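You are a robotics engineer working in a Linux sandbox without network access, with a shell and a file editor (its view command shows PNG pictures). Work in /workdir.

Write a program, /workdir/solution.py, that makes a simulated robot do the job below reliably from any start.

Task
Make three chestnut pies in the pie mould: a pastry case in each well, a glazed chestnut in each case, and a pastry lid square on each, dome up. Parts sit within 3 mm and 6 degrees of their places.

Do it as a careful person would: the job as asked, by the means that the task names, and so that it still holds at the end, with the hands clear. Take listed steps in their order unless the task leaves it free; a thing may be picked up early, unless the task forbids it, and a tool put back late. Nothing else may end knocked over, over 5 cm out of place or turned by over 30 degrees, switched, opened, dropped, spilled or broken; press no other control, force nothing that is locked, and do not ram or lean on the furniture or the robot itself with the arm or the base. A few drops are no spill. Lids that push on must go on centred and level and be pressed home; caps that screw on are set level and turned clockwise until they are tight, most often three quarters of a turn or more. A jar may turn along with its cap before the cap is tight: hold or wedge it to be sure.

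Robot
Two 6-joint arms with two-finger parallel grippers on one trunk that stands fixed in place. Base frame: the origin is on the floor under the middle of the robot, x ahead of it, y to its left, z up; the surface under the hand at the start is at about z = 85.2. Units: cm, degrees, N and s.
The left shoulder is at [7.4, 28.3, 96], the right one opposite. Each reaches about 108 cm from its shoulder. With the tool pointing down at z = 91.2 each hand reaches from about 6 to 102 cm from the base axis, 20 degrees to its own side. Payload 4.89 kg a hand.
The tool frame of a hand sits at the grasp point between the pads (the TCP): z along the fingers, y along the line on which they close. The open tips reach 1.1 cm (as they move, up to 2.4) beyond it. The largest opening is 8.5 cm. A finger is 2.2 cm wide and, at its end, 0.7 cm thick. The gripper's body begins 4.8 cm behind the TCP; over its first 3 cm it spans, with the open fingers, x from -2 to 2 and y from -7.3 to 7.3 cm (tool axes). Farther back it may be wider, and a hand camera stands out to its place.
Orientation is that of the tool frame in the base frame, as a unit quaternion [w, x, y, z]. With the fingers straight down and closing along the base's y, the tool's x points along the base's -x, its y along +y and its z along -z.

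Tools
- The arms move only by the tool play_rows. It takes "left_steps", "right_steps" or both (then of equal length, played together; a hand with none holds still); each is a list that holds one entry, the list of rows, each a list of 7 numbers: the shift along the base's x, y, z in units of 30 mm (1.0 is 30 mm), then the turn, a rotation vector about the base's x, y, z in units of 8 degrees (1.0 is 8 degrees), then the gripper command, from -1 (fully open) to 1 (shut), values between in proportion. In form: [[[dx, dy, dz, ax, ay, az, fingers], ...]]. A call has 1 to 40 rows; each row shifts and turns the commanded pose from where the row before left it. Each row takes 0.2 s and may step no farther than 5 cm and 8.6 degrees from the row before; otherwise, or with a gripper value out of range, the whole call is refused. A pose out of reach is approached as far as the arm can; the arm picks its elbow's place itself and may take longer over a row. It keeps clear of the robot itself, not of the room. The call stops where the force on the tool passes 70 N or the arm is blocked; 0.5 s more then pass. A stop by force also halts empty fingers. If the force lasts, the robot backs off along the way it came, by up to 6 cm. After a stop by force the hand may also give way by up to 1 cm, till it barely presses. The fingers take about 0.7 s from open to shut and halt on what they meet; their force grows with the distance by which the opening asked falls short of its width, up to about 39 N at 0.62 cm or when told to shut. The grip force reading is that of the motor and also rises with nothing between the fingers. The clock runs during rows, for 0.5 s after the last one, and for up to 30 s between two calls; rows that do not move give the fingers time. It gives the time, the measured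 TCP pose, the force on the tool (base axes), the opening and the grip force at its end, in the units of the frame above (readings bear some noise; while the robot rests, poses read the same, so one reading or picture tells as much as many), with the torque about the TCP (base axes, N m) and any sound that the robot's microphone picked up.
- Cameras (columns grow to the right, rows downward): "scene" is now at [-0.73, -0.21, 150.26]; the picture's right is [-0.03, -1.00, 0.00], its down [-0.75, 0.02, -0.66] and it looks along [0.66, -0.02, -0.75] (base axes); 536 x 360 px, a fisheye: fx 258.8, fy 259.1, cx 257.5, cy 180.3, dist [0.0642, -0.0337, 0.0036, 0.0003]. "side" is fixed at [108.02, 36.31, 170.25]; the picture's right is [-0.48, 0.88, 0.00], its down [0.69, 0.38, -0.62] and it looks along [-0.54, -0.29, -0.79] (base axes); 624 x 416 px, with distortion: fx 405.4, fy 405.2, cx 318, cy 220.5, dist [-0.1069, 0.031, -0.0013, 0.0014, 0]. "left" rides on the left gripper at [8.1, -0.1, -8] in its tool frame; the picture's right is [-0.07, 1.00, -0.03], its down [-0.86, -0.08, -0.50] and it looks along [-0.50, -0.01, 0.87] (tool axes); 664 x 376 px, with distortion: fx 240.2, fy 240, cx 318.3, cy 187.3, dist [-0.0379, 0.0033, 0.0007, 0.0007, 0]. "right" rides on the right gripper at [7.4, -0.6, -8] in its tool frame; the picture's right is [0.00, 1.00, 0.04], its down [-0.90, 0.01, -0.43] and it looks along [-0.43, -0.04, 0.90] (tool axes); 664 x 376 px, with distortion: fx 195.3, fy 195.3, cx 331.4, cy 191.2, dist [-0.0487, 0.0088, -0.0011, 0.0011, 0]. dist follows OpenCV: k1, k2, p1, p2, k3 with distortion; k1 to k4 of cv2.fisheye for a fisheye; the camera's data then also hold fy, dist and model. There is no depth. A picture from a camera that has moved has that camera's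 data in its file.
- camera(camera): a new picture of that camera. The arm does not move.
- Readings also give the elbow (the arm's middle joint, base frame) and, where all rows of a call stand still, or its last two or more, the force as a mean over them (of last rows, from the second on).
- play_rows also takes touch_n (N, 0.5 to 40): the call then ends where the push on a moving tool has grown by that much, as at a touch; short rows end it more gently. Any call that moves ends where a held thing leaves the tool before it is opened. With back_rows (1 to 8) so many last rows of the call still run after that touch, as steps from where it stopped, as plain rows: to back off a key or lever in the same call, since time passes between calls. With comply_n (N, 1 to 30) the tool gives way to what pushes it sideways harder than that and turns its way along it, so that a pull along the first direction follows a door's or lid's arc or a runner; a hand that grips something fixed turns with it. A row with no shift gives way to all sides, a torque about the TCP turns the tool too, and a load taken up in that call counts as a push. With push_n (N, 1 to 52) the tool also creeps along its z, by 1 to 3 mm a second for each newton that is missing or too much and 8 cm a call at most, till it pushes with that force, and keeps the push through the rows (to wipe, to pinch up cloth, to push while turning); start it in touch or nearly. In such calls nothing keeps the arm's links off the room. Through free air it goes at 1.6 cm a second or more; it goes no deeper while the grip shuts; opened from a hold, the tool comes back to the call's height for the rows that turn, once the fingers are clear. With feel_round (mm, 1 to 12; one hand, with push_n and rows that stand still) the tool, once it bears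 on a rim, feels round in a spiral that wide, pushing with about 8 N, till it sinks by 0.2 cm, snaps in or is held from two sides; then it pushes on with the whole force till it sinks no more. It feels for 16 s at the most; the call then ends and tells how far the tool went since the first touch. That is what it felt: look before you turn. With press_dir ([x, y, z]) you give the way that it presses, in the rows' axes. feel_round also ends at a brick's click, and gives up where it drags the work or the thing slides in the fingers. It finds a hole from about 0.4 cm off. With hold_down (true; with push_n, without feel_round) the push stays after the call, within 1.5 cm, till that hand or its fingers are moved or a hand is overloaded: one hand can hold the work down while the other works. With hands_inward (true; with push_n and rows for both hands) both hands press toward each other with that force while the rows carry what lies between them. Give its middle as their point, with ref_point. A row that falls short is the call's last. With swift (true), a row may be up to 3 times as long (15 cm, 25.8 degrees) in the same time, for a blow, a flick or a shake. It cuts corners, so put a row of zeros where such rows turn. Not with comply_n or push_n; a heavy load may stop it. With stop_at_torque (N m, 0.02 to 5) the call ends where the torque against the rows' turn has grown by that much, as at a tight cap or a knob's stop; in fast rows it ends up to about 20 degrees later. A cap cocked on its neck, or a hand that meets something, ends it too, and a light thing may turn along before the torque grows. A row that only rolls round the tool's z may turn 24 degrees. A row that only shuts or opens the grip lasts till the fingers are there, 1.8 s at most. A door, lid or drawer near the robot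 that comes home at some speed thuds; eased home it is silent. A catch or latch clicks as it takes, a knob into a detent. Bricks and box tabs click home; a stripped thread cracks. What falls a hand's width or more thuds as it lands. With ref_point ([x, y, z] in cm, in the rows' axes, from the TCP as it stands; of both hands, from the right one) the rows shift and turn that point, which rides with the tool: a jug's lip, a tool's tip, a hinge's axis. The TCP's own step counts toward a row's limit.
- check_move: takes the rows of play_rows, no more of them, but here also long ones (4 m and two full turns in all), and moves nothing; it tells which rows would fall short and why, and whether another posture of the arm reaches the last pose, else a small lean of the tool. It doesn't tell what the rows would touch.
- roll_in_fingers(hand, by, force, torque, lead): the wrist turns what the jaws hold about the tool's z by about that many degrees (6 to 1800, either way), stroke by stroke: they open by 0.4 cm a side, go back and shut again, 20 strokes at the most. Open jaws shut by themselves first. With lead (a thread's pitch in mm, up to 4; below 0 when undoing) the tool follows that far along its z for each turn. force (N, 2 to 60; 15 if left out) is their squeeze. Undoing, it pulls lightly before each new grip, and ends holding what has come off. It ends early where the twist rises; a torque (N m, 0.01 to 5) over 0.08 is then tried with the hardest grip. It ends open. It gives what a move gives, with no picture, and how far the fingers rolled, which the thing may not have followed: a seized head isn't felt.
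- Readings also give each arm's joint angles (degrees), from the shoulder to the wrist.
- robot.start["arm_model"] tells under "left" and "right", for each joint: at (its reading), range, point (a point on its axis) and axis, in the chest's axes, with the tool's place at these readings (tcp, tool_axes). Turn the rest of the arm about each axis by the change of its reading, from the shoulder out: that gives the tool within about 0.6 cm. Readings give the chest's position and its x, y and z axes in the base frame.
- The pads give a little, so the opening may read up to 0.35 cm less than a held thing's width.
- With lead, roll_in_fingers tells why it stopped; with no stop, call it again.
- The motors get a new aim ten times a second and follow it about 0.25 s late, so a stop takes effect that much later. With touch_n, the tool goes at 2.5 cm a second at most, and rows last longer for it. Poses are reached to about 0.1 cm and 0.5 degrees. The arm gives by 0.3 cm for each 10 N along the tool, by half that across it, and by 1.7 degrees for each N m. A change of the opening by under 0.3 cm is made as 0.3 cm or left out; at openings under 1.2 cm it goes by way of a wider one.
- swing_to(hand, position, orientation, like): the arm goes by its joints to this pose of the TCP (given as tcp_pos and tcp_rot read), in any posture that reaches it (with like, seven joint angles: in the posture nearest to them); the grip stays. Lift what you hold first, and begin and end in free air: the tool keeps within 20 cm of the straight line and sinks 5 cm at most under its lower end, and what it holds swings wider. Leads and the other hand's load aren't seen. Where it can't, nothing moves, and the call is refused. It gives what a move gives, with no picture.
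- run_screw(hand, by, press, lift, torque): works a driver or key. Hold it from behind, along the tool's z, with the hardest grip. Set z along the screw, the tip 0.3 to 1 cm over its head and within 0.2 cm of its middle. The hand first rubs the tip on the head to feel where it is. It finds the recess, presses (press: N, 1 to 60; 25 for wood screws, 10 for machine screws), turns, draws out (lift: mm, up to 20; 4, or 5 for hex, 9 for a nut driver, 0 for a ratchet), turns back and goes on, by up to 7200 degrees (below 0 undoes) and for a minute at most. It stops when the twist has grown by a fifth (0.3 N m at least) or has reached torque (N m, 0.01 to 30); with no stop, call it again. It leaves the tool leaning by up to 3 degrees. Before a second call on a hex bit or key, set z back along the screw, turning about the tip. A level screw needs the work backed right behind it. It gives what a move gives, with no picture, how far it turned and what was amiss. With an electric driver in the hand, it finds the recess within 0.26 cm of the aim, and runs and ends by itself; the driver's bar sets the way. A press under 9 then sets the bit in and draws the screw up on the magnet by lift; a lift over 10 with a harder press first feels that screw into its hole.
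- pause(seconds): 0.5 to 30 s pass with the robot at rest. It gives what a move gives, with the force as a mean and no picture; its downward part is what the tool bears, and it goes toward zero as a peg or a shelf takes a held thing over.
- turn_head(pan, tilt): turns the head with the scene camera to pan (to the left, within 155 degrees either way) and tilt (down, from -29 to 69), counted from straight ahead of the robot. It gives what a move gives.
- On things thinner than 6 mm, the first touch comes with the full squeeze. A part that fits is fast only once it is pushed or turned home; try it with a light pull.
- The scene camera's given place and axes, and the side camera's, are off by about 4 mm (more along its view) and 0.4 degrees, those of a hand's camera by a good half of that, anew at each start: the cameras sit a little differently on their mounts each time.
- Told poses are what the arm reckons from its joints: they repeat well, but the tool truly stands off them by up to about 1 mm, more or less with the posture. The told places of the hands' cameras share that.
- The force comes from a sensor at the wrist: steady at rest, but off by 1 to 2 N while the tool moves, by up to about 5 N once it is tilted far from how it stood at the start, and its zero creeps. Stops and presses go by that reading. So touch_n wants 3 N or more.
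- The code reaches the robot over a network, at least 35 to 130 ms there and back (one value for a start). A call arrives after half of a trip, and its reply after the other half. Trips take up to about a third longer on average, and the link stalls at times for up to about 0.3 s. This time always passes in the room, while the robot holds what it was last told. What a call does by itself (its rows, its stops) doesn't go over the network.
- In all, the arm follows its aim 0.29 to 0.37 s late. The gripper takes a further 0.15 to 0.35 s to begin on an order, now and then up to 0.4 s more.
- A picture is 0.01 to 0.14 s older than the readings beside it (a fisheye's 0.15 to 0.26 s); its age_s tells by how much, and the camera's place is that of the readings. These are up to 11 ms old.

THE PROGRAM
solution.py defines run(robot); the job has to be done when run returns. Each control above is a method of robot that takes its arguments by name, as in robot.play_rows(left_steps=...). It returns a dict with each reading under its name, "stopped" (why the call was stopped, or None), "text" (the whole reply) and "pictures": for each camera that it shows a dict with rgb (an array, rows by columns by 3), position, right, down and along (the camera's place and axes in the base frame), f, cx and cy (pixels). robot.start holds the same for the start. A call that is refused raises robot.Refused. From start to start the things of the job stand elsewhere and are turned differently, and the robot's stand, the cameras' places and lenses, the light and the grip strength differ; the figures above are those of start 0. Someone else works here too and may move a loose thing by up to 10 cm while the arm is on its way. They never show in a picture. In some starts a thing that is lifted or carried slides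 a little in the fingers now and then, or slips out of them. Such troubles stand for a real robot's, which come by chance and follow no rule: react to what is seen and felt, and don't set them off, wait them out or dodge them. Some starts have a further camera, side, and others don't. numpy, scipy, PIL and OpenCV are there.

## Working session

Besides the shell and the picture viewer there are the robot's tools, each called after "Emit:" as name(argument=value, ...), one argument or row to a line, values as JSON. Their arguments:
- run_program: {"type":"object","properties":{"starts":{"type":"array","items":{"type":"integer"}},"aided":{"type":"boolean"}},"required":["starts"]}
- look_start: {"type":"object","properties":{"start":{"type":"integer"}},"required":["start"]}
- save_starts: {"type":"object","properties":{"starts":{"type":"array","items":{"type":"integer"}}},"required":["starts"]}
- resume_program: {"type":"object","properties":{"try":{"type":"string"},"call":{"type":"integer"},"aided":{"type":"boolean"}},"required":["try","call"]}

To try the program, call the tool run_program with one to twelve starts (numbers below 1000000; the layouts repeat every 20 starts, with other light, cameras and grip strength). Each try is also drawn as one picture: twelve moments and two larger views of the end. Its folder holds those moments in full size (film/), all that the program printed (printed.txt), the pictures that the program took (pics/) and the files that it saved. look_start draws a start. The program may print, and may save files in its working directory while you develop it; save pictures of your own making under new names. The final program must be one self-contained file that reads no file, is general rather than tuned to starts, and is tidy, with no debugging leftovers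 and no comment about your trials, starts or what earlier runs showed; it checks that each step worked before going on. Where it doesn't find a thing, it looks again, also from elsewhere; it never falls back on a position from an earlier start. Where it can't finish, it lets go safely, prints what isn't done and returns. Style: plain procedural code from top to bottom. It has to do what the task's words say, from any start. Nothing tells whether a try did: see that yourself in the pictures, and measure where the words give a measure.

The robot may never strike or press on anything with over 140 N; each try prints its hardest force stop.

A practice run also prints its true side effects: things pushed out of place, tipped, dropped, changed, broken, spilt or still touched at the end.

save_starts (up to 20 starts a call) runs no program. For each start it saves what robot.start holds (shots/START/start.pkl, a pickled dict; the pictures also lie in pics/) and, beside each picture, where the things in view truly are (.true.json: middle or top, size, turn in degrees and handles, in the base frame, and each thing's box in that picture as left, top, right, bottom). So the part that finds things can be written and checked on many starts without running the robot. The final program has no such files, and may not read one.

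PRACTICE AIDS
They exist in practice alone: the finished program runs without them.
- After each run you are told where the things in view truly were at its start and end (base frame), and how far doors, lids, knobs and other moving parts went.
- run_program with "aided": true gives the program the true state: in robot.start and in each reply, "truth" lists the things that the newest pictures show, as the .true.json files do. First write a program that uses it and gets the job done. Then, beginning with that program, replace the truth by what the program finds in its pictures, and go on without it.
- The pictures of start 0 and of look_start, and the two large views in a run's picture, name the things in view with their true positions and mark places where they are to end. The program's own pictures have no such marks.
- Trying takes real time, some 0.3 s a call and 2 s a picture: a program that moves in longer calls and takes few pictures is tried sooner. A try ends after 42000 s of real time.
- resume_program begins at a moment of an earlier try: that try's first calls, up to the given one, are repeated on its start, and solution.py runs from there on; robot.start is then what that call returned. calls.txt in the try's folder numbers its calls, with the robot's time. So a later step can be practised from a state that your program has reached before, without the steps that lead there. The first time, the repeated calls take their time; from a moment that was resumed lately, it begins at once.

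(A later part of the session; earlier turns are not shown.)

```bash
cd /workdir && wc dev/main.py && sed -n 1,420p dev/main.py
```

```text
  941  5591 42375 dev/main.py
"""Make three chestnut pies in the pie mould: the cases, then the chestnuts, then the lids.

Poses are 4 x 4 matrices in the base frame (cm, degrees); a thing's origin is the middle of its
underside. Things are spotted by colour and measured by fitting their shape to the picture's edges.
"""
from types import SimpleNamespace as Record

import cv2
import numpy as np
from numpy.linalg import inv, norm
from scipy.ndimage import convolve1d
from scipy.spatial.transform import Rotation


# ---------------------------------------------------------------- geometry

def frame(shift=(0, 0, 0), turn=(0, 0, 0)):
    pose = np.eye(4)
    pose[:3, :3] = Rotation.from_rotvec(turn, degrees=True).as_matrix()
    pose[:3, 3] = shift
    return pose


def spin(yaw):
    return frame(turn=(0, 0, yaw))


def raised(pose, by):
    return frame((0, 0, by)) @ pose


def turn_of(pose):
    return Rotation.from_matrix(pose[:3, :3]).as_rotvec(degrees=True)


def yaw_of(pose):
    return np.degrees(np.arctan2(pose[1, 0] - pose[0, 1], pose[0, 0] + pose[1, 1]))


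def tilt_of(pose):
    return np.degrees(np.arccos(np.clip(pose[2, 2], -1, 1)))


def levelled(pose):
    return frame(pose[:3, 3]) @ spin(yaw_of(pose))


def apart(a, b):
    """Distance between two poses as seen from above."""
    return norm(a[:2, 3] - b[:2, 3])


def wrap(angle, period=360):
    return (angle + period / 2) % period - period / 2


def placed(pose, points):
    return np.asarray(points, float) @ pose[:3, :3].T + pose[:3, 3]


def moved(pose, shape):
    return [(placed(pose, points), tint) for points, tint in shape]


def ring(half_x, half_y, corner, z):
    """Points round a level rectangle with rounded corners."""
    angle = np.radians(np.arange(4)[:, None] * 90 + np.linspace(0, 90, 7))
    x = np.array([[1], [-1], [-1], [1]]) * (half_x - corner) + corner * np.cos(angle)
    y = np.array([[1], [1], [-1], [-1]]) * (half_y - corner) + corner * np.sin(angle)
    return np.c_[x.ravel(), y.ravel(), np.full(x.size, z)]


def squares(*levels):
    """A body of rounded squares, each given as half width, corner radius and height."""
    return np.vstack([ring(half, half, corner, z) for half, corner, z in levels])


def ovals(*slices):
    """A chestnut's body of upright ovals, each given as its place along y and its half width."""
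    angle = np.radians(np.arange(0, 360, 15))
    rise = np.sin(angle) * np.where(angle < np.pi, .85, .79)
    return np.vstack([np.c_[half * np.cos(angle), np.full(angle.size, y), np.maximum(0, .81 + half * rise)]
                      for y, half in slices])


# ---------------------------------------------------------------- the things and the robot

# A shape is a list of convex bodies, each with the tint that sets it off from what is around it.
# The first is the thing's outline, the others are marks within it.
DARK, WARM, RED, ANY = range(4)
WELL_PITCH, MOULD_TOP, CASE_HEIGHT = 8.2, 2.2, 2.9
RIM = (2.79, .84, 2.4), (2.8, .84, 2.81), (2.71, .74, CASE_HEIGHT)
MOUTH = squares((2.25, .64, CASE_HEIGHT)), DARK
SLIT = (.63, -.1, 1.8), (1.51, -.1, 1.62), (1.51, .1, 1.62), (.63, .1, 1.8)
SHAPES = {
    'mould': [(ring(12.47, 4.29, .8, MOULD_TOP), ANY)],
    'well': [(squares((2.71, .81, MOULD_TOP)), DARK)],
    'dish': [(squares((6.9, 6.89, 1.7)), ANY)],
    'case': [(squares((2.04, .58, 0), *RIM), WARM), MOUTH],
    'seated case': [(squares((2.64, .6, 1.8), *RIM), WARM), MOUTH],
    'lid': [(squares((2.67, .9, 0), (2.82, .9, .32), (2.8, .8, .64)), WARM)]
           + [(placed(spin(yaw), SLIT), DARK) for yaw in (45, 135, 225, 315)],
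    'chestnut': [(ovals((-1.39, .61), (-1.27, 1.02), (-.96, 1.36), (-.52, 1.5),
                        (.01, 1.46), (.59, 1.19), (1.09, .8), (1.41, .33)), RED)],
}

# wide, shut: the openings for going round a part and for holding it; grip: the fingertips' height
# on it. Over the counter: seat and carry, of its underside; floor, the lowest for the fingertips.
# patch: how clearly its colour must stand out; yaws: the turns from which fits set out.
PARTS = {
    'case': Record(width=5.6, wide=6.6, shut=5.0, grip=1.9, seat=.4, carry=5, floor=2.3,
                   patch=.5, yaws=(0, 30, 60)),
    'chestnut': Record(width=2.9, wide=3.6, shut=2.65, grip=.6, seat=.8, carry=4.8, floor=2.75,
                       patch=.58, yaws=range(0, 360, 45)),
    'lid': Record(width=5.6, wide=6.6, shut=5.0, grip=.15, seat=3.3, carry=5.9, floor=3.38,
                  patch=.5, yaws=(0, 30, 60)),
}
GOOD, FAIR, TOLERANCE = .17, .23, .3
COUNTER_GUESS = 85.2

SIDE = {'left': 1, 'right': -1}
DOWN = np.diag([-1.0, 1, -1, 1])
OPEN, REACH, OUT_OF_REACH = 8.5, 81, 1000
QUARTERS = (0, 90, 180, 270)
LEANS = range(-25, 26, 5)


def tip(gap):
    """How far the fingertips reach beyond the TCP at this opening."""
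    return np.sqrt(5.75 ** 2 - (gap / 2 - .55) ** 2) - 3.27


def fingertips(tool, gap):
    return placed(tool, [(x, side * (gap / 2 + y), tip(gap))
                         for side in (-1, 1) for x in (-1.1, 0, 1.1) for y in (0, .7)])


def posture(hand, tool):
    """The arm's stretch, the wrist's angle and the direction in which the arm points."""
    wrist = tool[:3, 3] - 24.2 * tool[:3, 2] - (6, 42 * SIDE[hand], 96)
    heading = np.arctan2(wrist[1], wrist[0]) + SIDE[hand] * np.arcsin(min(1, 13.4 / norm(wrist[:2])))
    outward = np.array([np.cos(heading), np.sin(heading), 0])
    link = np.cross(tool[:3, 2], (-outward[1], outward[0], 0))
    wrist -= 10 * link / norm(link)
    return np.hypot(wrist @ outward, wrist[2]), wrap(yaw_of(tool @ DOWN) - np.degrees(heading)), outward


def effort(hand, tool):
    stretch, twist, _ = posture(hand, raised(tool, 3.5))
    barred = stretch > REACH or abs(twist) > 140 or abs(yaw_of(tool @ DOWN)) > 165
    return OUT_OF_REACH * barred + .3 * max(0, stretch - 72) + abs(twist) / 100


# ---------------------------------------------------------------- pictures

def project(shot, points):
    seen = placed(inv(shot.eye), points)
    x, y = (seen[..., axis] / np.maximum(seen[..., 2], 1e-3) for axis in (0, 1))
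    lens, k, r2 = shot.lens, shot.lens['dist'], x * x + y * y
    if lens.get('model') == 'fisheye':
        r = np.sqrt(r2) + 1e-9
        gain = np.arctan(r) * np.polyval([*k[3::-1], 1], np.arctan(r) ** 2) / r
        u, v = x * gain, y * gain
    else:
        gain = np.polyval([k[4], k[1], k[0], 1], np.minimum(r2, 6))
        u = x * gain + (r2 < 6) * (2 * k[2] * x * y + k[3] * (r2 + 2 * x * x))
        v = y * gain + (r2 < 6) * (2 * k[3] * x * y + k[2] * (r2 + 2 * y * y))
    return np.stack([lens['f'] * u + lens['cx'], lens['fy'] * v + lens['cy']], -1).astype(np.float32)


def sample(image, pixels):
    return cv2.remap(image, pixels.astype(np.float32), None, cv2.INTER_LINEAR)


def hide(shot, points):
    """Leave what lies behind this convex body out of all measurements."""
    pixels = np.clip(project(shot, points), -3000, 3000).round().astype(np.int32)
    cv2.fillConvexPoly(shot.free, cv2.convexHull(pixels), 0)


def hide_gripper(shot, tool, gap):
    pad = 1.25, [(-.12, .12), (.85, .12), (1.55, -.6), (1.55, -4.4), (-.12, -4.4)]
    links = 2.1, [(.3, -3.8), (2.4, -3.6), (4, -6), (3, -9), (-2.5, -9)]
    for side in (-1, 1):
        for half, corners in (pad, links):
            hide(shot, placed(tool, [(x, side * (gap / 2 + y), tip(gap) + z)
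                                     for x in (-half, half) for y, z in corners]))
    hide(shot, placed(tool, np.vstack([ring(2.2, 5, 1, -4.8), ring(3.9, 4.5, 3, -7.8)])))


def develop(picture):
    """Maps of darkness, warmth and redness, each counted from the bright counter's colour."""
    eye = np.eye(4)
    eye[:3] = np.transpose([picture[key] for key in ('right', 'down', 'along', 'position')])
    rgb = cv2.GaussianBlur(np.asarray(picture['rgb'], np.float32), (0, 0), .6)
    maps = np.log(rgb + 12) @ np.float32([[-1, -1, -1], [3, 0, -3], [3, -4, 1]]).T / 3
    unclipped = maps[rgb.max(2) < 245]
    maps -= np.median(unclipped[unclipped[:, DARK] <= np.percentile(unclipped[:, DARK], 30)], 0)
    return Record(eye=eye, lens=picture, rgb=rgb, maps=cv2.split(maps), free=np.ones(rgb.shape[:2], np.float32))


# ---------------------------------------------------------------- measuring

WIDE = (1, .8, .6, .45, .3, .22, .16, .16)
NARROW = WIDE[3:]


def edges(shot, body, tint, window):
    """For points round the body's outline, find the picture's edge within window cm across it."""
    rim = cv2.convexHull(project(shot, body), returnPoints=False)[:, 0]
    loop = body[np.r_[rim, rim[0]]]
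    run = np.r_[0, np.cumsum(norm(np.diff(project(shot, loop), axis=0), axis=1))]
    length = norm(np.diff(loop, axis=0), axis=1).sum()
    stations = np.linspace(0, run[-1], int(np.clip(6 * length, 4, 30 + 1.8 * length)), endpoint=False)
    points = np.transpose([np.interp(stations, run, column) for column in loop.T])
    pixels = project(shot, points)
    along = np.roll(pixels, -1, 0) - np.roll(pixels, 1, 0)
    normal = along[:, ::-1] * (1, -1) / (norm(along, axis=1)[:, None] + 1e-9)
    normal *= np.sign(np.sum(normal * (pixels - pixels.mean(0))))
    slope = np.sum((project(shot, points[:, None] + .05 * np.eye(3)) - pixels[:, None]) * normal[:, None], 2) / .05

    span = np.clip(window * norm(slope, axis=1), 1.6, 24)
    steps = np.arange(-int(2 * span.max()) - 4, int(2 * span.max()) + 5) / 2
    lines = pixels[:, None] + steps[:, None] * normal[:, None]
    free = sample(shot.free, lines) > .99
    colour, tinted = (convolve1d(sample(image, lines), (.25, .5, .25), 0, mode='wrap')
                      for image in (shot.rgb, shot.maps[DARK if tint == ANY else tint]))
    drop = (tinted[:, 1:-5] - tinted[:, 5:-1]) * (free[:, 1:-5] & free[:, 5:-1]) / .08
    if tint == ANY:
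        drop = abs(drop)

    # The tint tells which edge is meant; the plain colours, which blur evenly, tell where it lies.
    change = colour[:, :-4] - colour[:, 4:]
    steep = norm(change - .85 * (tint in (WARM, RED)) * change.mean(2, keepdims=True), axis=2)
    before, here, after, steps = steep[:, :-2], steep[:, 1:-1], steep[:, 2:], steps[3:-3]
    offside = (steps / span[:, None]) ** 2
    merit = np.sqrt(np.clip(drop, 0, 4)) * (here >= before) * (here > after) * (1 - offside / 1.5) * (offside < 1)
    pick = np.arange(len(points)), merit.argmax(1)
    miss = steps[pick[1]] + np.clip((after - before)[pick] / (4 * (2 * here - before - after)[pick] + 1e-9), -.25, .25)
    weight = np.clip(1.5 * drop[pick] - .3, 0, 1) * (merit[pick] > 0) * np.clip(1 - (miss / span) ** 2, 0, 1) ** 2
    return Record(points=points, slope=slope, miss=miss, weight=weight, seen=free[:, free.shape[1] // 2 + 3])


def fit(shots, shape, guess, slack, windows=WIDE):
    """Move the shape from the guess onto the edges in the shots.

    slack tells how far it is likely to shift along and turn about its own axes; six more numbers
    let the camera shift and turn on its mount as well. outer and inner are the shares of the
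    outline and of the marks that found an edge, seen is the share of the outline in view.
    """
    slack = np.asarray(slack) + 1e-4
    change, pose, eyes = np.zeros(len(slack)), guess, [shot.eye for shot in shots]
    for window in windows:
        stiffness, pull = np.diag(slack ** -2), -change / slack ** 2
        tally = np.zeros((len(shape), 3))
        for shot in shots:
            movers = [(1, pose), (-1, shot.eye)][:len(slack) // 6]
            for index, (body, tint) in enumerate(moved(pose, shape)):
                edge = edges(shot, body, tint, window)
                effect = np.hstack([sign * lever @ mover[:3, :3] for sign, mover in movers for lever in
                                    (edge.slope, np.radians(np.cross(edge.points - mover[:3, 3], edge.slope)))])
                weight = edge.weight / (12 * window) ** 2
                stiffness += effect.T @ (effect * weight[:, None])
                pull += effect.T @ (edge.miss * weight)
                tally[index] += edge.weight[edge.seen].sum(), edge.seen.sum(), len(edge.seen)
        change += np.linalg.solve(stiffness, pull)
        pose = guess @ frame(change[:3], change[3:6])
        mount = frame(change[6:9], change[9:]) if len(slack) > 6 else np.eye(4)
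        for shot, eye in zip(shots, eyes):
            shot.eye = eye @ mount
    outline, marks = tally[0], tally[1:].sum(0)
    outer = outline[0] / max(1, outline[1])
    inner = marks[0] / max(1, marks[1]) if len(shape) > 1 else outer
    return Record(pose=pose, mount=mount, outer=outer, inner=inner, seen=outline[1] / outline[2])


def quality(found):
    return found.outer + found.inner


def sure(found):
    return found.outer > .45 and found.inner > .6 and found.seen > .6


def best_fit(shot, kind, shape, guess, slack):
    """Fit a part whose turn is unknown."""
    return max((fit([shot], shape, guess @ spin(yaw), slack) for yaw in PARTS[kind].yaws), key=quality)


# ---------------------------------------------------------------- spotting

CELL = .25


def top_view(shot, middle, radius, z):
    """The picture's maps laid out on the level plane at height z."""
    steps = np.arange(-radius, radius + CELL / 2, CELL)
    grid = np.stack(np.broadcast_arrays(middle[0] + steps, middle[1] + steps[:, None], z), -1)
    pixels = project(shot, grid)
    return grid, [sample(layer * shot.free, pixels) for layer in shot.maps]


def band_mean(image, inner, outer):
    steps = np.arange(-round(outer / CELL), round(outer / CELL) + 1) * CELL
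    distance = np.hypot(steps, steps[:, None])
    kernel = ((distance >= inner) & (distance <= outer)).astype(np.float32)
    return cv2.filter2D(image, -1, kernel / kernel.sum())


def peaks(score, least, spacing, most):
    tops = np.argwhere((score >= cv2.dilate(score, np.ones((5, 5)))) & (score > least))
    found = []
    for cell in tops[np.argsort(-score[tuple(tops.T)])][:200]:
        if all(norm(cell - other) * CELL > spacing for other in found):
            found.append(tuple(cell))
    return found[:most]


def spot_parts(shot, kind, around, radius, slack):
    """Fit the part to each patch of its colour and size near a pose; the best fit comes first."""
    part, shape, middle = PARTS[kind], SHAPES[kind], around[:3, 3]
    body, tint = shape[0]
    grid, maps = top_view(shot, middle, radius + 6, middle[2] + body[:, 2].mean())
    mask = np.clip((maps[tint] - .09) / .08, 0, 1)
    score = band_mean(mask, 0, .43 * part.width) - band_mean(mask, .62 * part.width, .88 * part.width)
    score[norm(grid[..., :2] - middle[:2], axis=2) > radius] = 0
    found = [best_fit(shot, kind, shape, frame([*grid[cell][:2], middle[2]]), slack)
             for cell in peaks(score, part.patch, part.width / 2, 12)]
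    return sorted(found, key=quality, reverse=True)


def spot_mould(shot, shape, around, radius, slack):
    """Find three dark or pastry-coloured wells in a row and fit the mould to them."""
    middle = around[:3, 3]
    grid, maps = top_view(shot, middle, radius + 13, middle[2] + MOULD_TOP)
    well = -1
    for layer in (maps[DARK], 2 * maps[WARM]):
        border = band_mean(layer, 3.3, 4)
        unevenness = np.sqrt(abs(band_mean(layer ** 2, 3.3, 4) - border ** 2))
        well = np.maximum(well, band_mean(layer, 0, 2.2) - border - unevenness)
    yaws, rows = np.arange(0, 180, 4), []
    for yaw in yaws:
        shift = spin(yaw)[:2, 0] * WELL_PITCH / CELL
        rows.append(np.min([cv2.warpAffine(well, np.c_[np.eye(2), k * shift], well.shape) for k in (-1, 0, 1)], 0))
    rows = np.dstack(rows)
    found = [fit([shot], shape, frame([*grid[cell][:2], middle[2]]) @ spin(yaws[rows[cell].argmax()] + half), slack)
             for cell in peaks(rows.max(2), .05, 2, 4) for half in (0, 180)]
    return max((f for f in found if f.inner > .5 and quality(f) > 1.05), key=quality, default=None)


def spot_dish(shot, chestnut, counter):
    """The middle of the dish that this chestnut lies in, if it lies in one."""
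    grid, maps = top_view(shot, chestnut[:3, 3], 14, counter + 1.7)
    score = band_mean(np.minimum(np.hypot(*np.gradient(maps[DARK])), .06), 6.7, 7.05)
    score[norm(grid[..., :2] - chestnut[:2, 3], axis=2) > 5.8] = 0
    for cell in peaks(score, 0, 1, 3):
        found = fit([shot], SHAPES['dish'], frame([*grid[cell][:2], counter]), (1, 1, 0, 0, 0, 0), (.5, .4, .4))
        if found.outer > .5:
            return found.pose
    return None


# ---------------------------------------------------------------- moving

def reading(job, name):
    return job.readings[f'{job.hand}_{name}']


def tool(job):
    pose = frame(reading(job, 'tcp_pos'))
    pose[:3, :3] = Rotation.from_quat(np.roll(reading(job, 'tcp_rot'), -1)).as_matrix()
    return pose


def counter(job):
    return job.counters.get(job.hand, job.mould[2, 3])


def split(pose):
    """A tool pose as position, yaw and lean; the arm moves along straight lines in these."""
    yaw = yaw_of(pose @ DOWN)
    return np.r_[pose[:3, 3], yaw, turn_of(pose @ DOWN @ spin(-yaw))]


def join(values):
    return frame(values[:3], values[4:]) @ spin(values[3]) @ DOWN


def play(job, steps, **options):
    """Play steps (shift and turn) with the working hand; gives the reason for a stop, or None."""
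    rows = [[*map(float, step / np.repeat((3, 8), 3)), 1 - 2 * float(job.gap) / OPEN] for step in steps]
    for first in range(0, len(rows), 40):
        reply = job.robot.play_rows(**{job.hand + '_steps': [rows[first:first + 40]]}, **options)
        job.readings.update(reply)
        if reply['stopped']:
            job.aim = tool(job)
            if 'left the tool' in reply['stopped']:
                job.left_at = job.aim
            return reply['stopped']
    return None


def grip(job, gap):
    """Set the opening and wait until the fingers are at rest; on soft pastry they may spring back once."""
    job.gap, before = gap, np.inf
    for _ in range(10):
        stop = play(job, np.zeros((1, 6)))
        if not stop and abs(reading(job, 'finger_gap') - before) < .05:
            return
        before = reading(job, 'finger_gap')


def move(job, goal, pace=4, feel=False):
    """Ease to the goal at up to pace cm a row; with feel, a touch ends the move. Gives the distance left."""
    for _ in range(3):
        start, way = split(job.aim), split(goal) - split(job.aim)
        count = int(1 + 1.55 * max(norm(way[:3]) / pace, (abs(way[3]) + norm(way[4:])) / 8.2))
        path = [job.aim]
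        for t in np.arange(1, count + 1) / count:
            pose = join(start + way * (3 * t ** 2 - 2 * t ** 3))
```

```bash
cd /workdir && sed -n 420,941p dev/main.py
```

```text
            pose = join(start + way * (3 * t ** 2 - 2 * t ** 3))
            stretch, _, outward = posture(job.hand, pose)
            pose[:3, 3] -= 1.1 * max(0, stretch - REACH) * outward
            path.append(pose)
        steps = [np.r_[(b - a)[:3, 3], turn_of(b @ inv(a))] for a, b in zip(path, path[1:])]
        stop = play(job, steps, **({'touch_n': 4} if feel else {}))
        if not stop:
            job.aim = join(.7 * split(path[-1]) + .3 * split(tool(job)))
        if not stop or 'left the tool' not in stop:
            break
    if stop and not feel:
        raise RuntimeError(stop)
    return norm((tool(job) - goal)[:3, 3])


def above(job, pose, height=8.5):
    """The pose, raised to this height over the counter if it is lower."""
    return raised(pose, max(0, counter(job) + height - pose[2, 3]))


def travel(job, goal, gap=None):
    """Go to the goal by way of a height that is clear of everything, setting the opening up there."""
    if above(job, job.aim)[2, 3] > job.aim[2, 3] + .2:
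        move(job, above(job, job.aim), pace=2)
    job.gap = gap or job.gap
    move(job, above(job, goal))
    if goal[2, 3] < above(job, goal)[2, 3]:
        move(job, goal, pace=2)


def park(job):
    if not job.parked:
        move(job, above(job, job.aim, 20))
        travel(job, frame((40, 58 * SIDE[job.hand], counter(job) + 31)) @ DOWN, OPEN)
        job.parked = True


def use(job, hand):
    """Work with this hand from now on, the other one being out of the way."""
    if hand != job.hand:
        park(job)
        job.hand = hand
        job.aim, job.gap = tool(job), OPEN
    job.parked = False


# ---------------------------------------------------------------- planning

def seat(job, well, kind=None, follow=.5):
    """Where a part belongs; one that goes in or on a case follows that share of the case's offset."""
    place = np.array([WELL_PITCH * (well - 1), 0, PARTS[kind].seat if kind else 0])
    if kind in ('chestnut', 'lid'):
        place[:2] += follow * (job.wells[well]['case'][:2, 3] - place[:2])
    return job.mould @ frame(place)


def misfit(job, kind, well, pose):
    """How far a part is off the middle of its well or of its case; 6 degrees count as 0.3 cm."""
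    turn = 0 if kind == 'chestnut' else abs(wrap(yaw_of(pose) - yaw_of(job.mould), 90))
    return max(turn / 20, *(apart(pose, seat(job, well, kind, follow)) for follow in (0, 1)))


def open_wells(job, kind):
    return [well for well, content in enumerate(job.wells) if len(content) == list(PARTS).index(kind)]


def over_mould(job, pose):
    return (abs((inv(job.mould) @ pose)[:2, 3]) < (13, 4.8)).all()


def hand_on(height, gap, lean):
    """The tool in a thing's frame, with the fingertips at this height, leaning about their closing line."""
    height = max(height, .12 + 1.1 * np.sin(np.radians(abs(lean))))
    return frame((0, 0, height), (0, lean, 0)) @ frame((0, 0, tip(gap))) @ DOWN


def easiest(job, places, height, gap):
    """The tool on one of these places, leaning as little as the arm's reach allows."""
    hands = [(place @ hand_on(height, gap, lean), abs(lean)) for place in places for lean in LEANS]
    return min(hands, key=lambda hand: effort(job.hand, hand[0]) + hand[1])[0]


def crowding(hand, gap, outlines):
    """How deep the open fingers would reach into other things (outline and top), a margin included."""
    backs = placed(hand, [(x, side * (gap / 2 + y), tip(gap) - z)
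                          for side in (-1, 1) for x in (-1.1, 0, 1.1) for y, z in ((.7, 0), (1.4, .7))]).tolist()
    return sum(max([0] + [cv2.pointPolygonTest(outline, (x, y), True) + .3 for x, y, z in backs if z < top])
               for outline, top in outlines)


def best_put(job, hand, kind, hold, wells):
    """Cost, well and quarter turn for setting a part down; from beside the mould the camera sees most."""
    return min((effort(hand, raised(seat(job, well), max(2, PARTS[kind].seat)) @ spin(yaw) @ hold)
                + (0 if yaw % 180 else 4), well, yaw) for well in wells for yaw in QUARTERS)


def plan(job, hand, kind, pose, wells, others=()):
    """The easiest way for this hand to take the part to one of the wells, shunning grips that failed."""
    part, options = PARTS[kind], []
    bodies = [*others, *(points for points, _ in moved(job.mould, mould_shape(job)))]
    outlines = [(cv2.convexHull(body[:, :2].astype(np.float32)), body[:, 2].max()) for body in bodies]
    for lean in LEANS:
        hold = hand_on(part.grip, part.shut, lean)
        put, well, _ = best_put(job, hand, kind, hold, wells)
        for yaw in range(0, 360, 15) if kind == 'chestnut' else QUARTERS:
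            take = pose @ spin(yaw) @ hold
            cost = put + effort(hand, take) + .8 * abs(lean) + 10 * abs(take[2, 1])
            cost += 25 * crowding(take, part.wide, outlines) + 12 * (kind == 'chestnut' and yaw % 180 != 90)
            cost += 15 * failures_of(job, take)
            options.append(Record(cost=cost, hand=hand, pose=pose, yaw=yaw, hold=hold, well=well))
    return min(options, key=lambda option: option.cost)


def failures_of(job, hand):
    return sum(apart(hand, failed) < 1.5 and abs(hand[:3, 1] @ failed[:3, 1]) > .93 for failed in job.failed_grips)


# ---------------------------------------------------------------- looking

def snap(job):
    shot = develop(job.robot.camera(camera=job.hand)['pictures'][job.hand])
    shot.eye = shot.eye @ job.mounts[job.hand]
    hide_gripper(shot, tool(job), reading(job, 'finger_gap'))
    return shot


def look(job, target, height, yaws=None, roll=0):
    """Take a picture from above the target, with the first of the yaws that needs the least lean."""
    outward = posture(job.hand, levelled(target) @ DOWN)[2]
    yaws = yaws or [np.degrees(np.arctan2(outward[1], outward[0])) + roll]
    views = [frame(target[:3, 3], lean * np.array([outward[1], -outward[0], 0])) @ spin(yaw)
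             @ frame((8 - .27 * height, 0, height - 8)) @ DOWN for lean in range(0, 44, 4) for yaw in yaws]
    view = next((view for view in views if effort(job.hand, view) < OUT_OF_REACH), views[-len(yaws)])
    travel(job, view, OPEN if job.taken_at is None else None)
    return snap(job)


def overviews(job):
    """Pictures of the whole workplace: from the head, then from one hand position after another."""
    park(job)
    yield develop(job.robot.camera(camera='scene')['pictures']['scene'])
    for x, y in ((40, 45), (70, 45), (70, 10), (40, 10), (40, -25), (70, -25)):
        use(job, 'left' if y > 0 else 'right')
        yield look(job, frame((x, y, counter(job))), 42)


def mould_shape(job, without=None):
    """The mould as it looks with what has been put into it."""
    shape = list(SHAPES['mould'])
    for well, content in enumerate(job.wells):
        if well == without:
            continue
        if 'lid' in content:
            shape += moved(content['lid'], SHAPES['lid'])
        elif 'case' in content:
            shape += moved(content['case'], SHAPES['seated case'])
        else:
            shape += moved(inv(job.mould) @ seat(job, well), SHAPES['well'])
    return shape


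def track_mould(job, shot, without=None):
    """Bring the mould's pose up to date; False if the shot doesn't show it where it was."""
    found = fit([shot], mould_shape(job, without), job.mould, (.3, .3, 0, 0, 0, .5), NARROW)
    there = quality(found) > 1.12 and apart(found.pose, job.mould) < .3
    if there:
        job.mould = found.pose
    return there


def follow_mould(job):
    """Find the mould near where it was; gives the shot that shows it."""
    for height, roll in ((28, 0), (38, 0), (38, -60), (38, 60)):
        shot = look(job, job.mould, height, roll=roll)
        found = spot_mould(shot, mould_shape(job), job.mould, 14, (2, 2, job.hand not in job.counters, 0, 0, 10))
        if found:
            same_way = abs(wrap(yaw_of(found.pose) - yaw_of(job.mould))) < 90
            job.mould = found.pose @ spin(0 if same_way else 180)
            return shot
    job.mould_seen = False
    raise RuntimeError('the mould is not where it was')


def find_mould(job):
    for shot in job.mould_search:
        found = spot_mould(shot, mould_shape(job), job.mould, 50, (2, 2, 1, 0, 0, 10))
        if found:
            job.mould, job.mould_seen = found.pose, True
            return


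def calibrate(job):
    """Learn how the hand's camera sits from views of the mould, and the counter's height by a touch on it."""
    shots = [follow_mould(job)]
    shots += [look(job, job.mould, height, roll=roll) for height, roll in ((22, -80), (17, 0), (22, 80))]
    found = fit(shots, mould_shape(job), job.mould, (2, 2, 1, 0, 0, 10, .3, .3, .3, .25, .25, .25))
    if any(quality(fit([shot], mould_shape(job), found.pose, np.zeros(6), [.16])) < 1.05 for shot in shots):
        raise RuntimeError('the views of the mould do not agree')
    job.mould, gap = found.pose, 6.8
    astride = easiest(job, [seat(job, well) @ spin(yaw) for well in range(3) for yaw in QUARTERS], MOULD_TOP, gap)
    travel(job, raised(astride, 3), gap)
    move(job, raised(astride, .7), pace=.5, feel=True)
    left = move(job, raised(astride, -1.1), pace=.1, feel=True)
    error = fingertips(tool(job), gap)[:, 2].min() - MOULD_TOP - job.mould[2, 3]
    if left < .25 or error > .8:
        raise RuntimeError('the fingers did not meet the mould where it was seen')
    job.mould = raised(job.mould, error)
    job.counters[job.hand] = job.mould[2, 3]
    job.mounts[job.hand] = job.mounts[job.hand] @ found.mount @ inv(shots[2].eye) @ raised(shots[2].eye, error)


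# ---------------------------------------------------------------- taking and placing

def loose_slack(kind):
    return (2, 2, .5, 0, 0, 40) if kind == 'chestnut' else (2, 2, .8, 10, 10, 40)


def settled(pose):
    return levelled(pose) if tilt_of(pose) < 3 else pose


def holding(job):
    if reading(job, 'finger_force') < .5:
        grip(job, job.gap)
    return reading(job, 'finger_force') >= .5


def close_on(job, kind, hand):
    """Go down round the part and take hold of it."""
    part = PARTS[kind]
    grip(job, part.wide)
    if move(job, hand @ frame((0, 0, -1.7)), pace=.7, feel=True) > .35 or move(job, hand, pace=.25, feel=True) > .35:
        job.failed_grips.append(hand)
        raise RuntimeError(f'the fingers met something on the way to a {kind}')
    grip(job, part.shut)
    if kind == 'chestnut' and reading(job, 'finger_force') < 4:
        grip(job, part.shut - .3)
    if not holding(job):
        job.failed_grips.append(hand)
        let_go(job, kind)
        raise RuntimeError(f'the fingers found no {kind}')


def let_go(job, kind):
    grip(job, PARTS[kind].wide)
    job.taken_at = None
    move(job, job.aim @ frame((0, 0, -2.5)), pace=1)


def put_back(job, kind):
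    """Set the held part down where it was taken, or on whatever it meets there."""
    if job.taken_at is not None and holding(job):
        travel(job, above(job, job.taken_at, 9.5))
        move(job, job.taken_at, pace=.3, feel=True)
        job.left_at = job.aim
        let_go(job, kind)
    job.taken_at = None


def draw_inward(job, chestnut, dish):
    """Shift a chestnut away from the dish's wall, with the fingers closing along the wall."""
    part, outward = PARTS['chestnut'], (chestnut - dish)[:3, 3] * (1, 1, 0) / apart(chestnut, dish)
    along = frame(chestnut[:3, 3] - .5 * outward) @ spin(np.degrees(np.arctan2(outward[1], outward[0])))
    hand = easiest(job, [along, along @ spin(180)], part.grip + .1, part.shut)
    if failures_of(job, hand) > 1:
        return False
    close_on(job, 'chestnut', hand)
    move(job, frame(-(apart(chestnut, dish) - 2.2) * outward + (0, 0, .1)) @ job.aim, pace=.5, feel=True)
    let_go(job, 'chestnut')
    return True


def pick(job, kind, way, shot):
    """Look again from just above the part and take it; False if it has to be looked for anew."""
    hand = way.pose @ spin(way.yaw) @ way.hold
    travel(job, above(job, raised(hand, 2.4), 6.6))
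    close = snap(job)
    found = fit([shot, close], SHAPES[kind], way.pose, loose_slack(kind))
    if not sure(found) or not sure(fit([close], SHAPES[kind], found.pose, np.zeros(6), [.25])):
        return False
    hand = settled(found.pose) @ spin(way.yaw) @ way.hold
    dish = spot_dish(shot, found.pose, counter(job)) if kind == 'chestnut' else None
    if dish is not None and norm((fingertips(hand, PARTS[kind].wide) - dish[:3, 3])[:, :2], axis=1).max() > 5.8:
        if draw_inward(job, found.pose, dish):
            return False
    close_on(job, kind, hand)
    job.taken_at = job.left_at = hand
    return True


def in_hand(job, kind, way, shot):
    """The tool in the held part's frame, as the shot shows it; as it was planned if the shot is unclear."""
    squeeze = 1 if kind == 'chestnut' else (reading(job, 'finger_gap') + .1) / PARTS[kind].width
    shape = moved(np.diag([1, squeeze, 1, 1]) @ spin(-way.yaw), SHAPES[kind])
    slack = (.4, .1, .25, 0, 0, 4) if kind == 'chestnut' else (.4, .1, .25, 2, 6, 2)
    guess = tool(job) @ inv(way.hold)
    found = max((fit([shot], shape, guess @ frame((x, 0, z)), slack, NARROW)
                 for x in (0, -.5, .5) for z in (0, -.4)), key=quality)
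    hide(shot, placed(found.pose, 1.05 * shape[0][0]))
    return inv(found.pose) @ tool(job) if found.outer > .3 and found.inner > .5 else way.hold


def place(job, kind, way):
    """Carry the held part over its well, see how it hangs and set it in; False if it didn't get there."""
    part = PARTS[kind]
    for _ in range(3):
        move(job, above(job, raised(job.aim, 1), part.carry + way.hold[2, 3]), pace=1.5)
        cost, _, yaw = best_put(job, job.hand, kind, way.hold, [way.well])
        if cost >= OUT_OF_REACH or not holding(job):
            break
        move(job, raised(seat(job, way.well, kind), part.carry - part.seat) @ spin(yaw) @ way.hold, pace=3)
        if not holding(job):
            break
        shot = snap(job)
        hold = in_hand(job, kind, way, shot)
        if not track_mould(job, shot):
            follow_mould(job)
            continue
        if kind == 'chestnut':
            hand = seat(job, way.well, kind, follow=1) @ spin(yaw) @ frame(((hold - way.hold)[0, 3], 0, 0)) @ way.hold
        else:
            hand = seat(job, way.well, kind) @ spin(yaw) @ hold
        gap = reading(job, 'finger_gap')
        hand = job.left_at = raised(hand, max(0, counter(job) + part.floor - fingertips(hand, gap)[:, 2].min()))
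        if move(job, raised(hand, .9), pace=.4, feel=True) > .35 or move(job, hand, pace=.12, feel=True) > .35:
            continue
        if kind == 'chestnut':
            grip(job, min(3.1, gap + .25))
            grip(job, 2.7)
            job.taken_at = None
        else:
            let_go(job, kind)
        return True
    put_back(job, kind)
    return False


# ---------------------------------------------------------------- checking and correcting

def inspect(job, kind, well):
    """Measure from above how the part lies in its well; None unless it lies flat at its seat's height."""
    yaws = sorted((wrap(yaw_of(job.mould) + yaw) for yaw in QUARTERS),
                  key=lambda yaw: abs(yaw - yaw_of(job.aim @ DOWN)) - 2 * abs(wrap(yaw - yaw_of(job.mould), 180)))
    for _ in range(2):
        shot = look(job, raised(seat(job, well), 3), 15, yaws)
        if track_mould(job, shot, without=well):
            break
        follow_mould(job)
    flat, shape = (1, 1, 0, 0, 0, 40), SHAPES['seated case' if kind == 'case' else kind]
    found = best_fit(shot, kind, shape, seat(job, well, kind), flat)
    if kind == 'chestnut':
        case = fit([shot], SHAPES['seated case'], job.mould @ job.wells[well]['case'], flat, NARROW)
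        if sure(case):
            job.wells[well]['case'] = inv(job.mould) @ case.pose
        return found.pose if found.outer > .15 else None
    free = fit([shot], shape, found.pose, (1, 1, .5, 8, 8, 20))
    lies_flat = abs(free.pose[2, 3] - found.pose[2, 3]) < .35 and tilt_of(free.pose) < 4.5
    return found.pose if sure(free) and lies_flat else None


def adjust(job, kind, well, pose):
    """Take hold of a pastry that lies a little off and ease it to its place."""
    part, target = PARTS[kind], seat(job, well, kind)
    pose = frame(pose[:3, 3]) @ spin(yaw_of(target) + wrap(yaw_of(pose) - yaw_of(target), 90))
    hand = easiest(job, [pose @ spin(yaw) for yaw in QUARTERS], part.grip + .1 * (kind == 'case'), part.shut)
    travel(job, raised(hand, 2.4), part.wide)
    close_on(job, kind, hand)
    goal = target @ inv(pose) @ hand
    move(job, raised(goal, .3), pace=.2, feel=True)
    move(job, goal, pace=.12, feel=True)
    let_go(job, kind)


def nudge(job, well, chestnut, side, push):
    """Push the chestnut in from one side with the back of a finger, the other being outside the case."""
    axes = frame((job.mould @ job.wells[well]['case'])[:3, 3]) @ spin(yaw_of(job.mould) + side)
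    depth = CASE_HEIGHT - .95
    body = placed(inv(axes) @ chestnut, SHAPES['chestnut'][0][0])
    end = np.clip(body[body[:, 2] > depth - .05, 0].max() - push, .3, 1.4)
    gap = max(1.4, 2.3 - end)
    begin = easiest(job, [axes @ frame((2.1 + gap / 2, 0, 0)) @ spin(yaw) for yaw in (90, 270)], depth, gap)
    travel(job, raised(begin, 1.3), gap)
    move(job, begin, pace=.12, feel=True)
    move(job, frame((end - 1.4) * axes[:3, 0]) @ begin, pace=.12, feel=True)
    move(job, raised(begin, 1.5), pace=.5)


def check(job, kind, well, limit=GOOD):
    """See how the part sits, correct it until it is at its place, and enter it as done."""
    pose, further = inspect(job, kind, well), dict.fromkeys(QUARTERS, 0)
    for attempt in range(9):
        if pose is None or misfit(job, kind, well, pose) < (limit if attempt < 5 else FAIR):
            break
        if kind == 'chestnut':
            side = round(np.degrees(np.arctan2(*(inv(seat(job, well, kind)) @ pose)[1::-1, 3])) / 90) * 90 % 360
            nudge(job, well, pose, side, offset(job, well, pose, side) + further[side])
            pose = inspect(job, kind, well)
            further[side] += 0 if pose is None else .7 * offset(job, well, pose, side)
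        else:
            adjust(job, kind, well, pose)
            pose = inspect(job, kind, well)
    if pose is not None:
        job.wells[well][kind] = inv(job.mould) @ pose
    return pose is not None


def offset(job, well, chestnut, side):
    return (inv(seat(job, well, 'chestnut') @ spin(side)) @ chestnut)[0, 3]


# ---------------------------------------------------------------- the job

def spot_at(job, kind, pose, likeness):
    """A place to look for a part, at the height at which one would lie there."""
    height = min(PARTS[kind].seat + .8, 3.3) if over_mould(job, pose) else .5
    return Record(pose=frame([*pose[:2, 3], counter(job) + height]) @ spin(yaw_of(pose)), likeness=likeness)


def sightings(job, kind):
    """Lists of places at which a loose part may lie: one for each overview, and the mould itself."""
    for count, shot in enumerate(overviews(job)):
        found = spot_parts(shot, kind, frame((58, 10, counter(job) + .5)), 58, (2, 2, 0, 0, 0, 40))
        spots = [spot_at(job, kind, f.pose, f.inner if kind == 'case' else f.outer - .2)
                 for f in found if f.outer > .33 and not over_mould(job, f.pose)]
        yield [spot for spot in spots if spot.likeness > .2]
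        if count == 0:
            yield [spot_at(job, kind, seat(job, well), 1) for well in range(3)]


def bring(job, kind, spots):
    """Take a close look at the likeliest of the spots and bring a part from there to a well."""
    wells = open_wells(job, kind)
    best = max(spot.likeness for spot in spots)
    _, index, hand = min((plan(job, hand, kind, spot.pose, wells).cost + 5 * (hand != job.hand)
                          + 5 * (hand not in job.counters), index, hand)
                         for index, spot in enumerate(spots) if spot.likeness > best - .15 for hand in SIDE)
    use(job, hand)
    if hand not in job.counters:
        calibrate(job)
    job.mould[2, 3] = counter(job)
    spot = spots.pop(index)
    shot = look(job, spot.pose, 21)
    near = [(name, settled(found.pose)) for name in PARTS
            for found in spot_parts(shot, name, spot.pose, 14, loose_slack(name)) if sure(found)]
    ways = []
    for name, pose in near:
        done = [job.mould @ content[kind] for content in job.wells if kind in content]
        if name == kind and all(norm((pose - other)[:3, 3]) > 1.2 for other in done):
            others = [placed(other, SHAPES[what][0][0]) for what, other in near if apart(other, pose) > 2]
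            under = [well for well in wells if apart(pose, seat(job, well)) < 2]
            ways.append(plan(job, hand, kind, pose, under or wells, others))
    way = min(ways, key=lambda way: way.cost + .3 * apart(way.pose, spot.pose) - 100 * over_mould(job, way.pose),
              default=None)
    if way is None:
        return
    spots[:] = [other for other in spots if all(apart(other.pose, seen.pose) > 2.5 for seen in ways)]
    spots += [spot_at(job, kind, seen.pose, 1) for seen in ways if seen is not way]
    job.left_at = way.pose
    done = apart(way.pose, seat(job, way.well)) < .9 and check(job, kind, way.well)
    if not done and way.cost < OUT_OF_REACH:
        done = pick(job, kind, way, shot) and place(job, kind, way) and check(job, kind, way.well)
    if done:
        job.left_at = None


def fill(job, kind, spots):
    """Give each well that is ready for it a part of this kind, looking at these spots first."""
    search, failures = sightings(job, kind), 0
    while open_wells(job, kind) and failures < 25:
        wanted, job.left_at = len(open_wells(job, kind)), None
        try:
            if not job.mould_seen:
                find_mould(job)
            while job.mould_seen and spots == []:
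                spots = next(search, None)
            if not job.mould_seen or spots is None:
                return
            bring(job, kind, spots)
        except (RuntimeError, job.robot.Refused) as trouble:
            print('trying again:', trouble)
            put_back(job, kind)
        if job.left_at is not None:
            spots.append(spot_at(job, kind, job.left_at, 1 + over_mould(job, job.left_at)))
        failures += 1
        if len(open_wells(job, kind)) < wanted:
            search, failures = sightings(job, kind), 0


def review(job, kind):
    """Check the parts of this kind once more; gives the spots of those that no longer sit right."""
    spots = []
    for well, content in enumerate(job.wells):
        if content.pop(kind, None) is not None:
            try:
                check(job, kind, well, FAIR)
            except (RuntimeError, job.robot.Refused) as trouble:
                print('trying again:', trouble)
            if kind not in content:
                spots.append(spot_at(job, kind, seat(job, well), 2))
    return spots


def run(robot):
    job = Record(robot=robot, readings=dict(robot.start), hand=None, parked=True, gap=OPEN, aim=None,
                 taken_at=None, left_at=None, failed_grips=[], mounts={hand: np.eye(4) for hand in SIDE},
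                 counters={}, mould=frame((60, 10, COUNTER_GUESS)), mould_seen=False, wells=[{}, {}, {}])
    job.mould_search = overviews(job)
    try:
        use(job, 'right')
        use(job, 'left')
        for kind in PARTS:
            fill(job, kind, [])
            fill(job, kind, review(job, kind))
        park(job)
    except (RuntimeError, robot.Refused) as trouble:
        print('giving up:', trouble)
    for well, content in enumerate(job.wells):
        for kind in PARTS:
            if kind not in content:
                print(f'not done: no {kind} at its place in well {well + 1}')
            elif misfit(job, kind, well, job.mould @ content[kind]) > TOLERANCE:
                print(f'not done: the {kind} in well {well + 1} is off its place')
```

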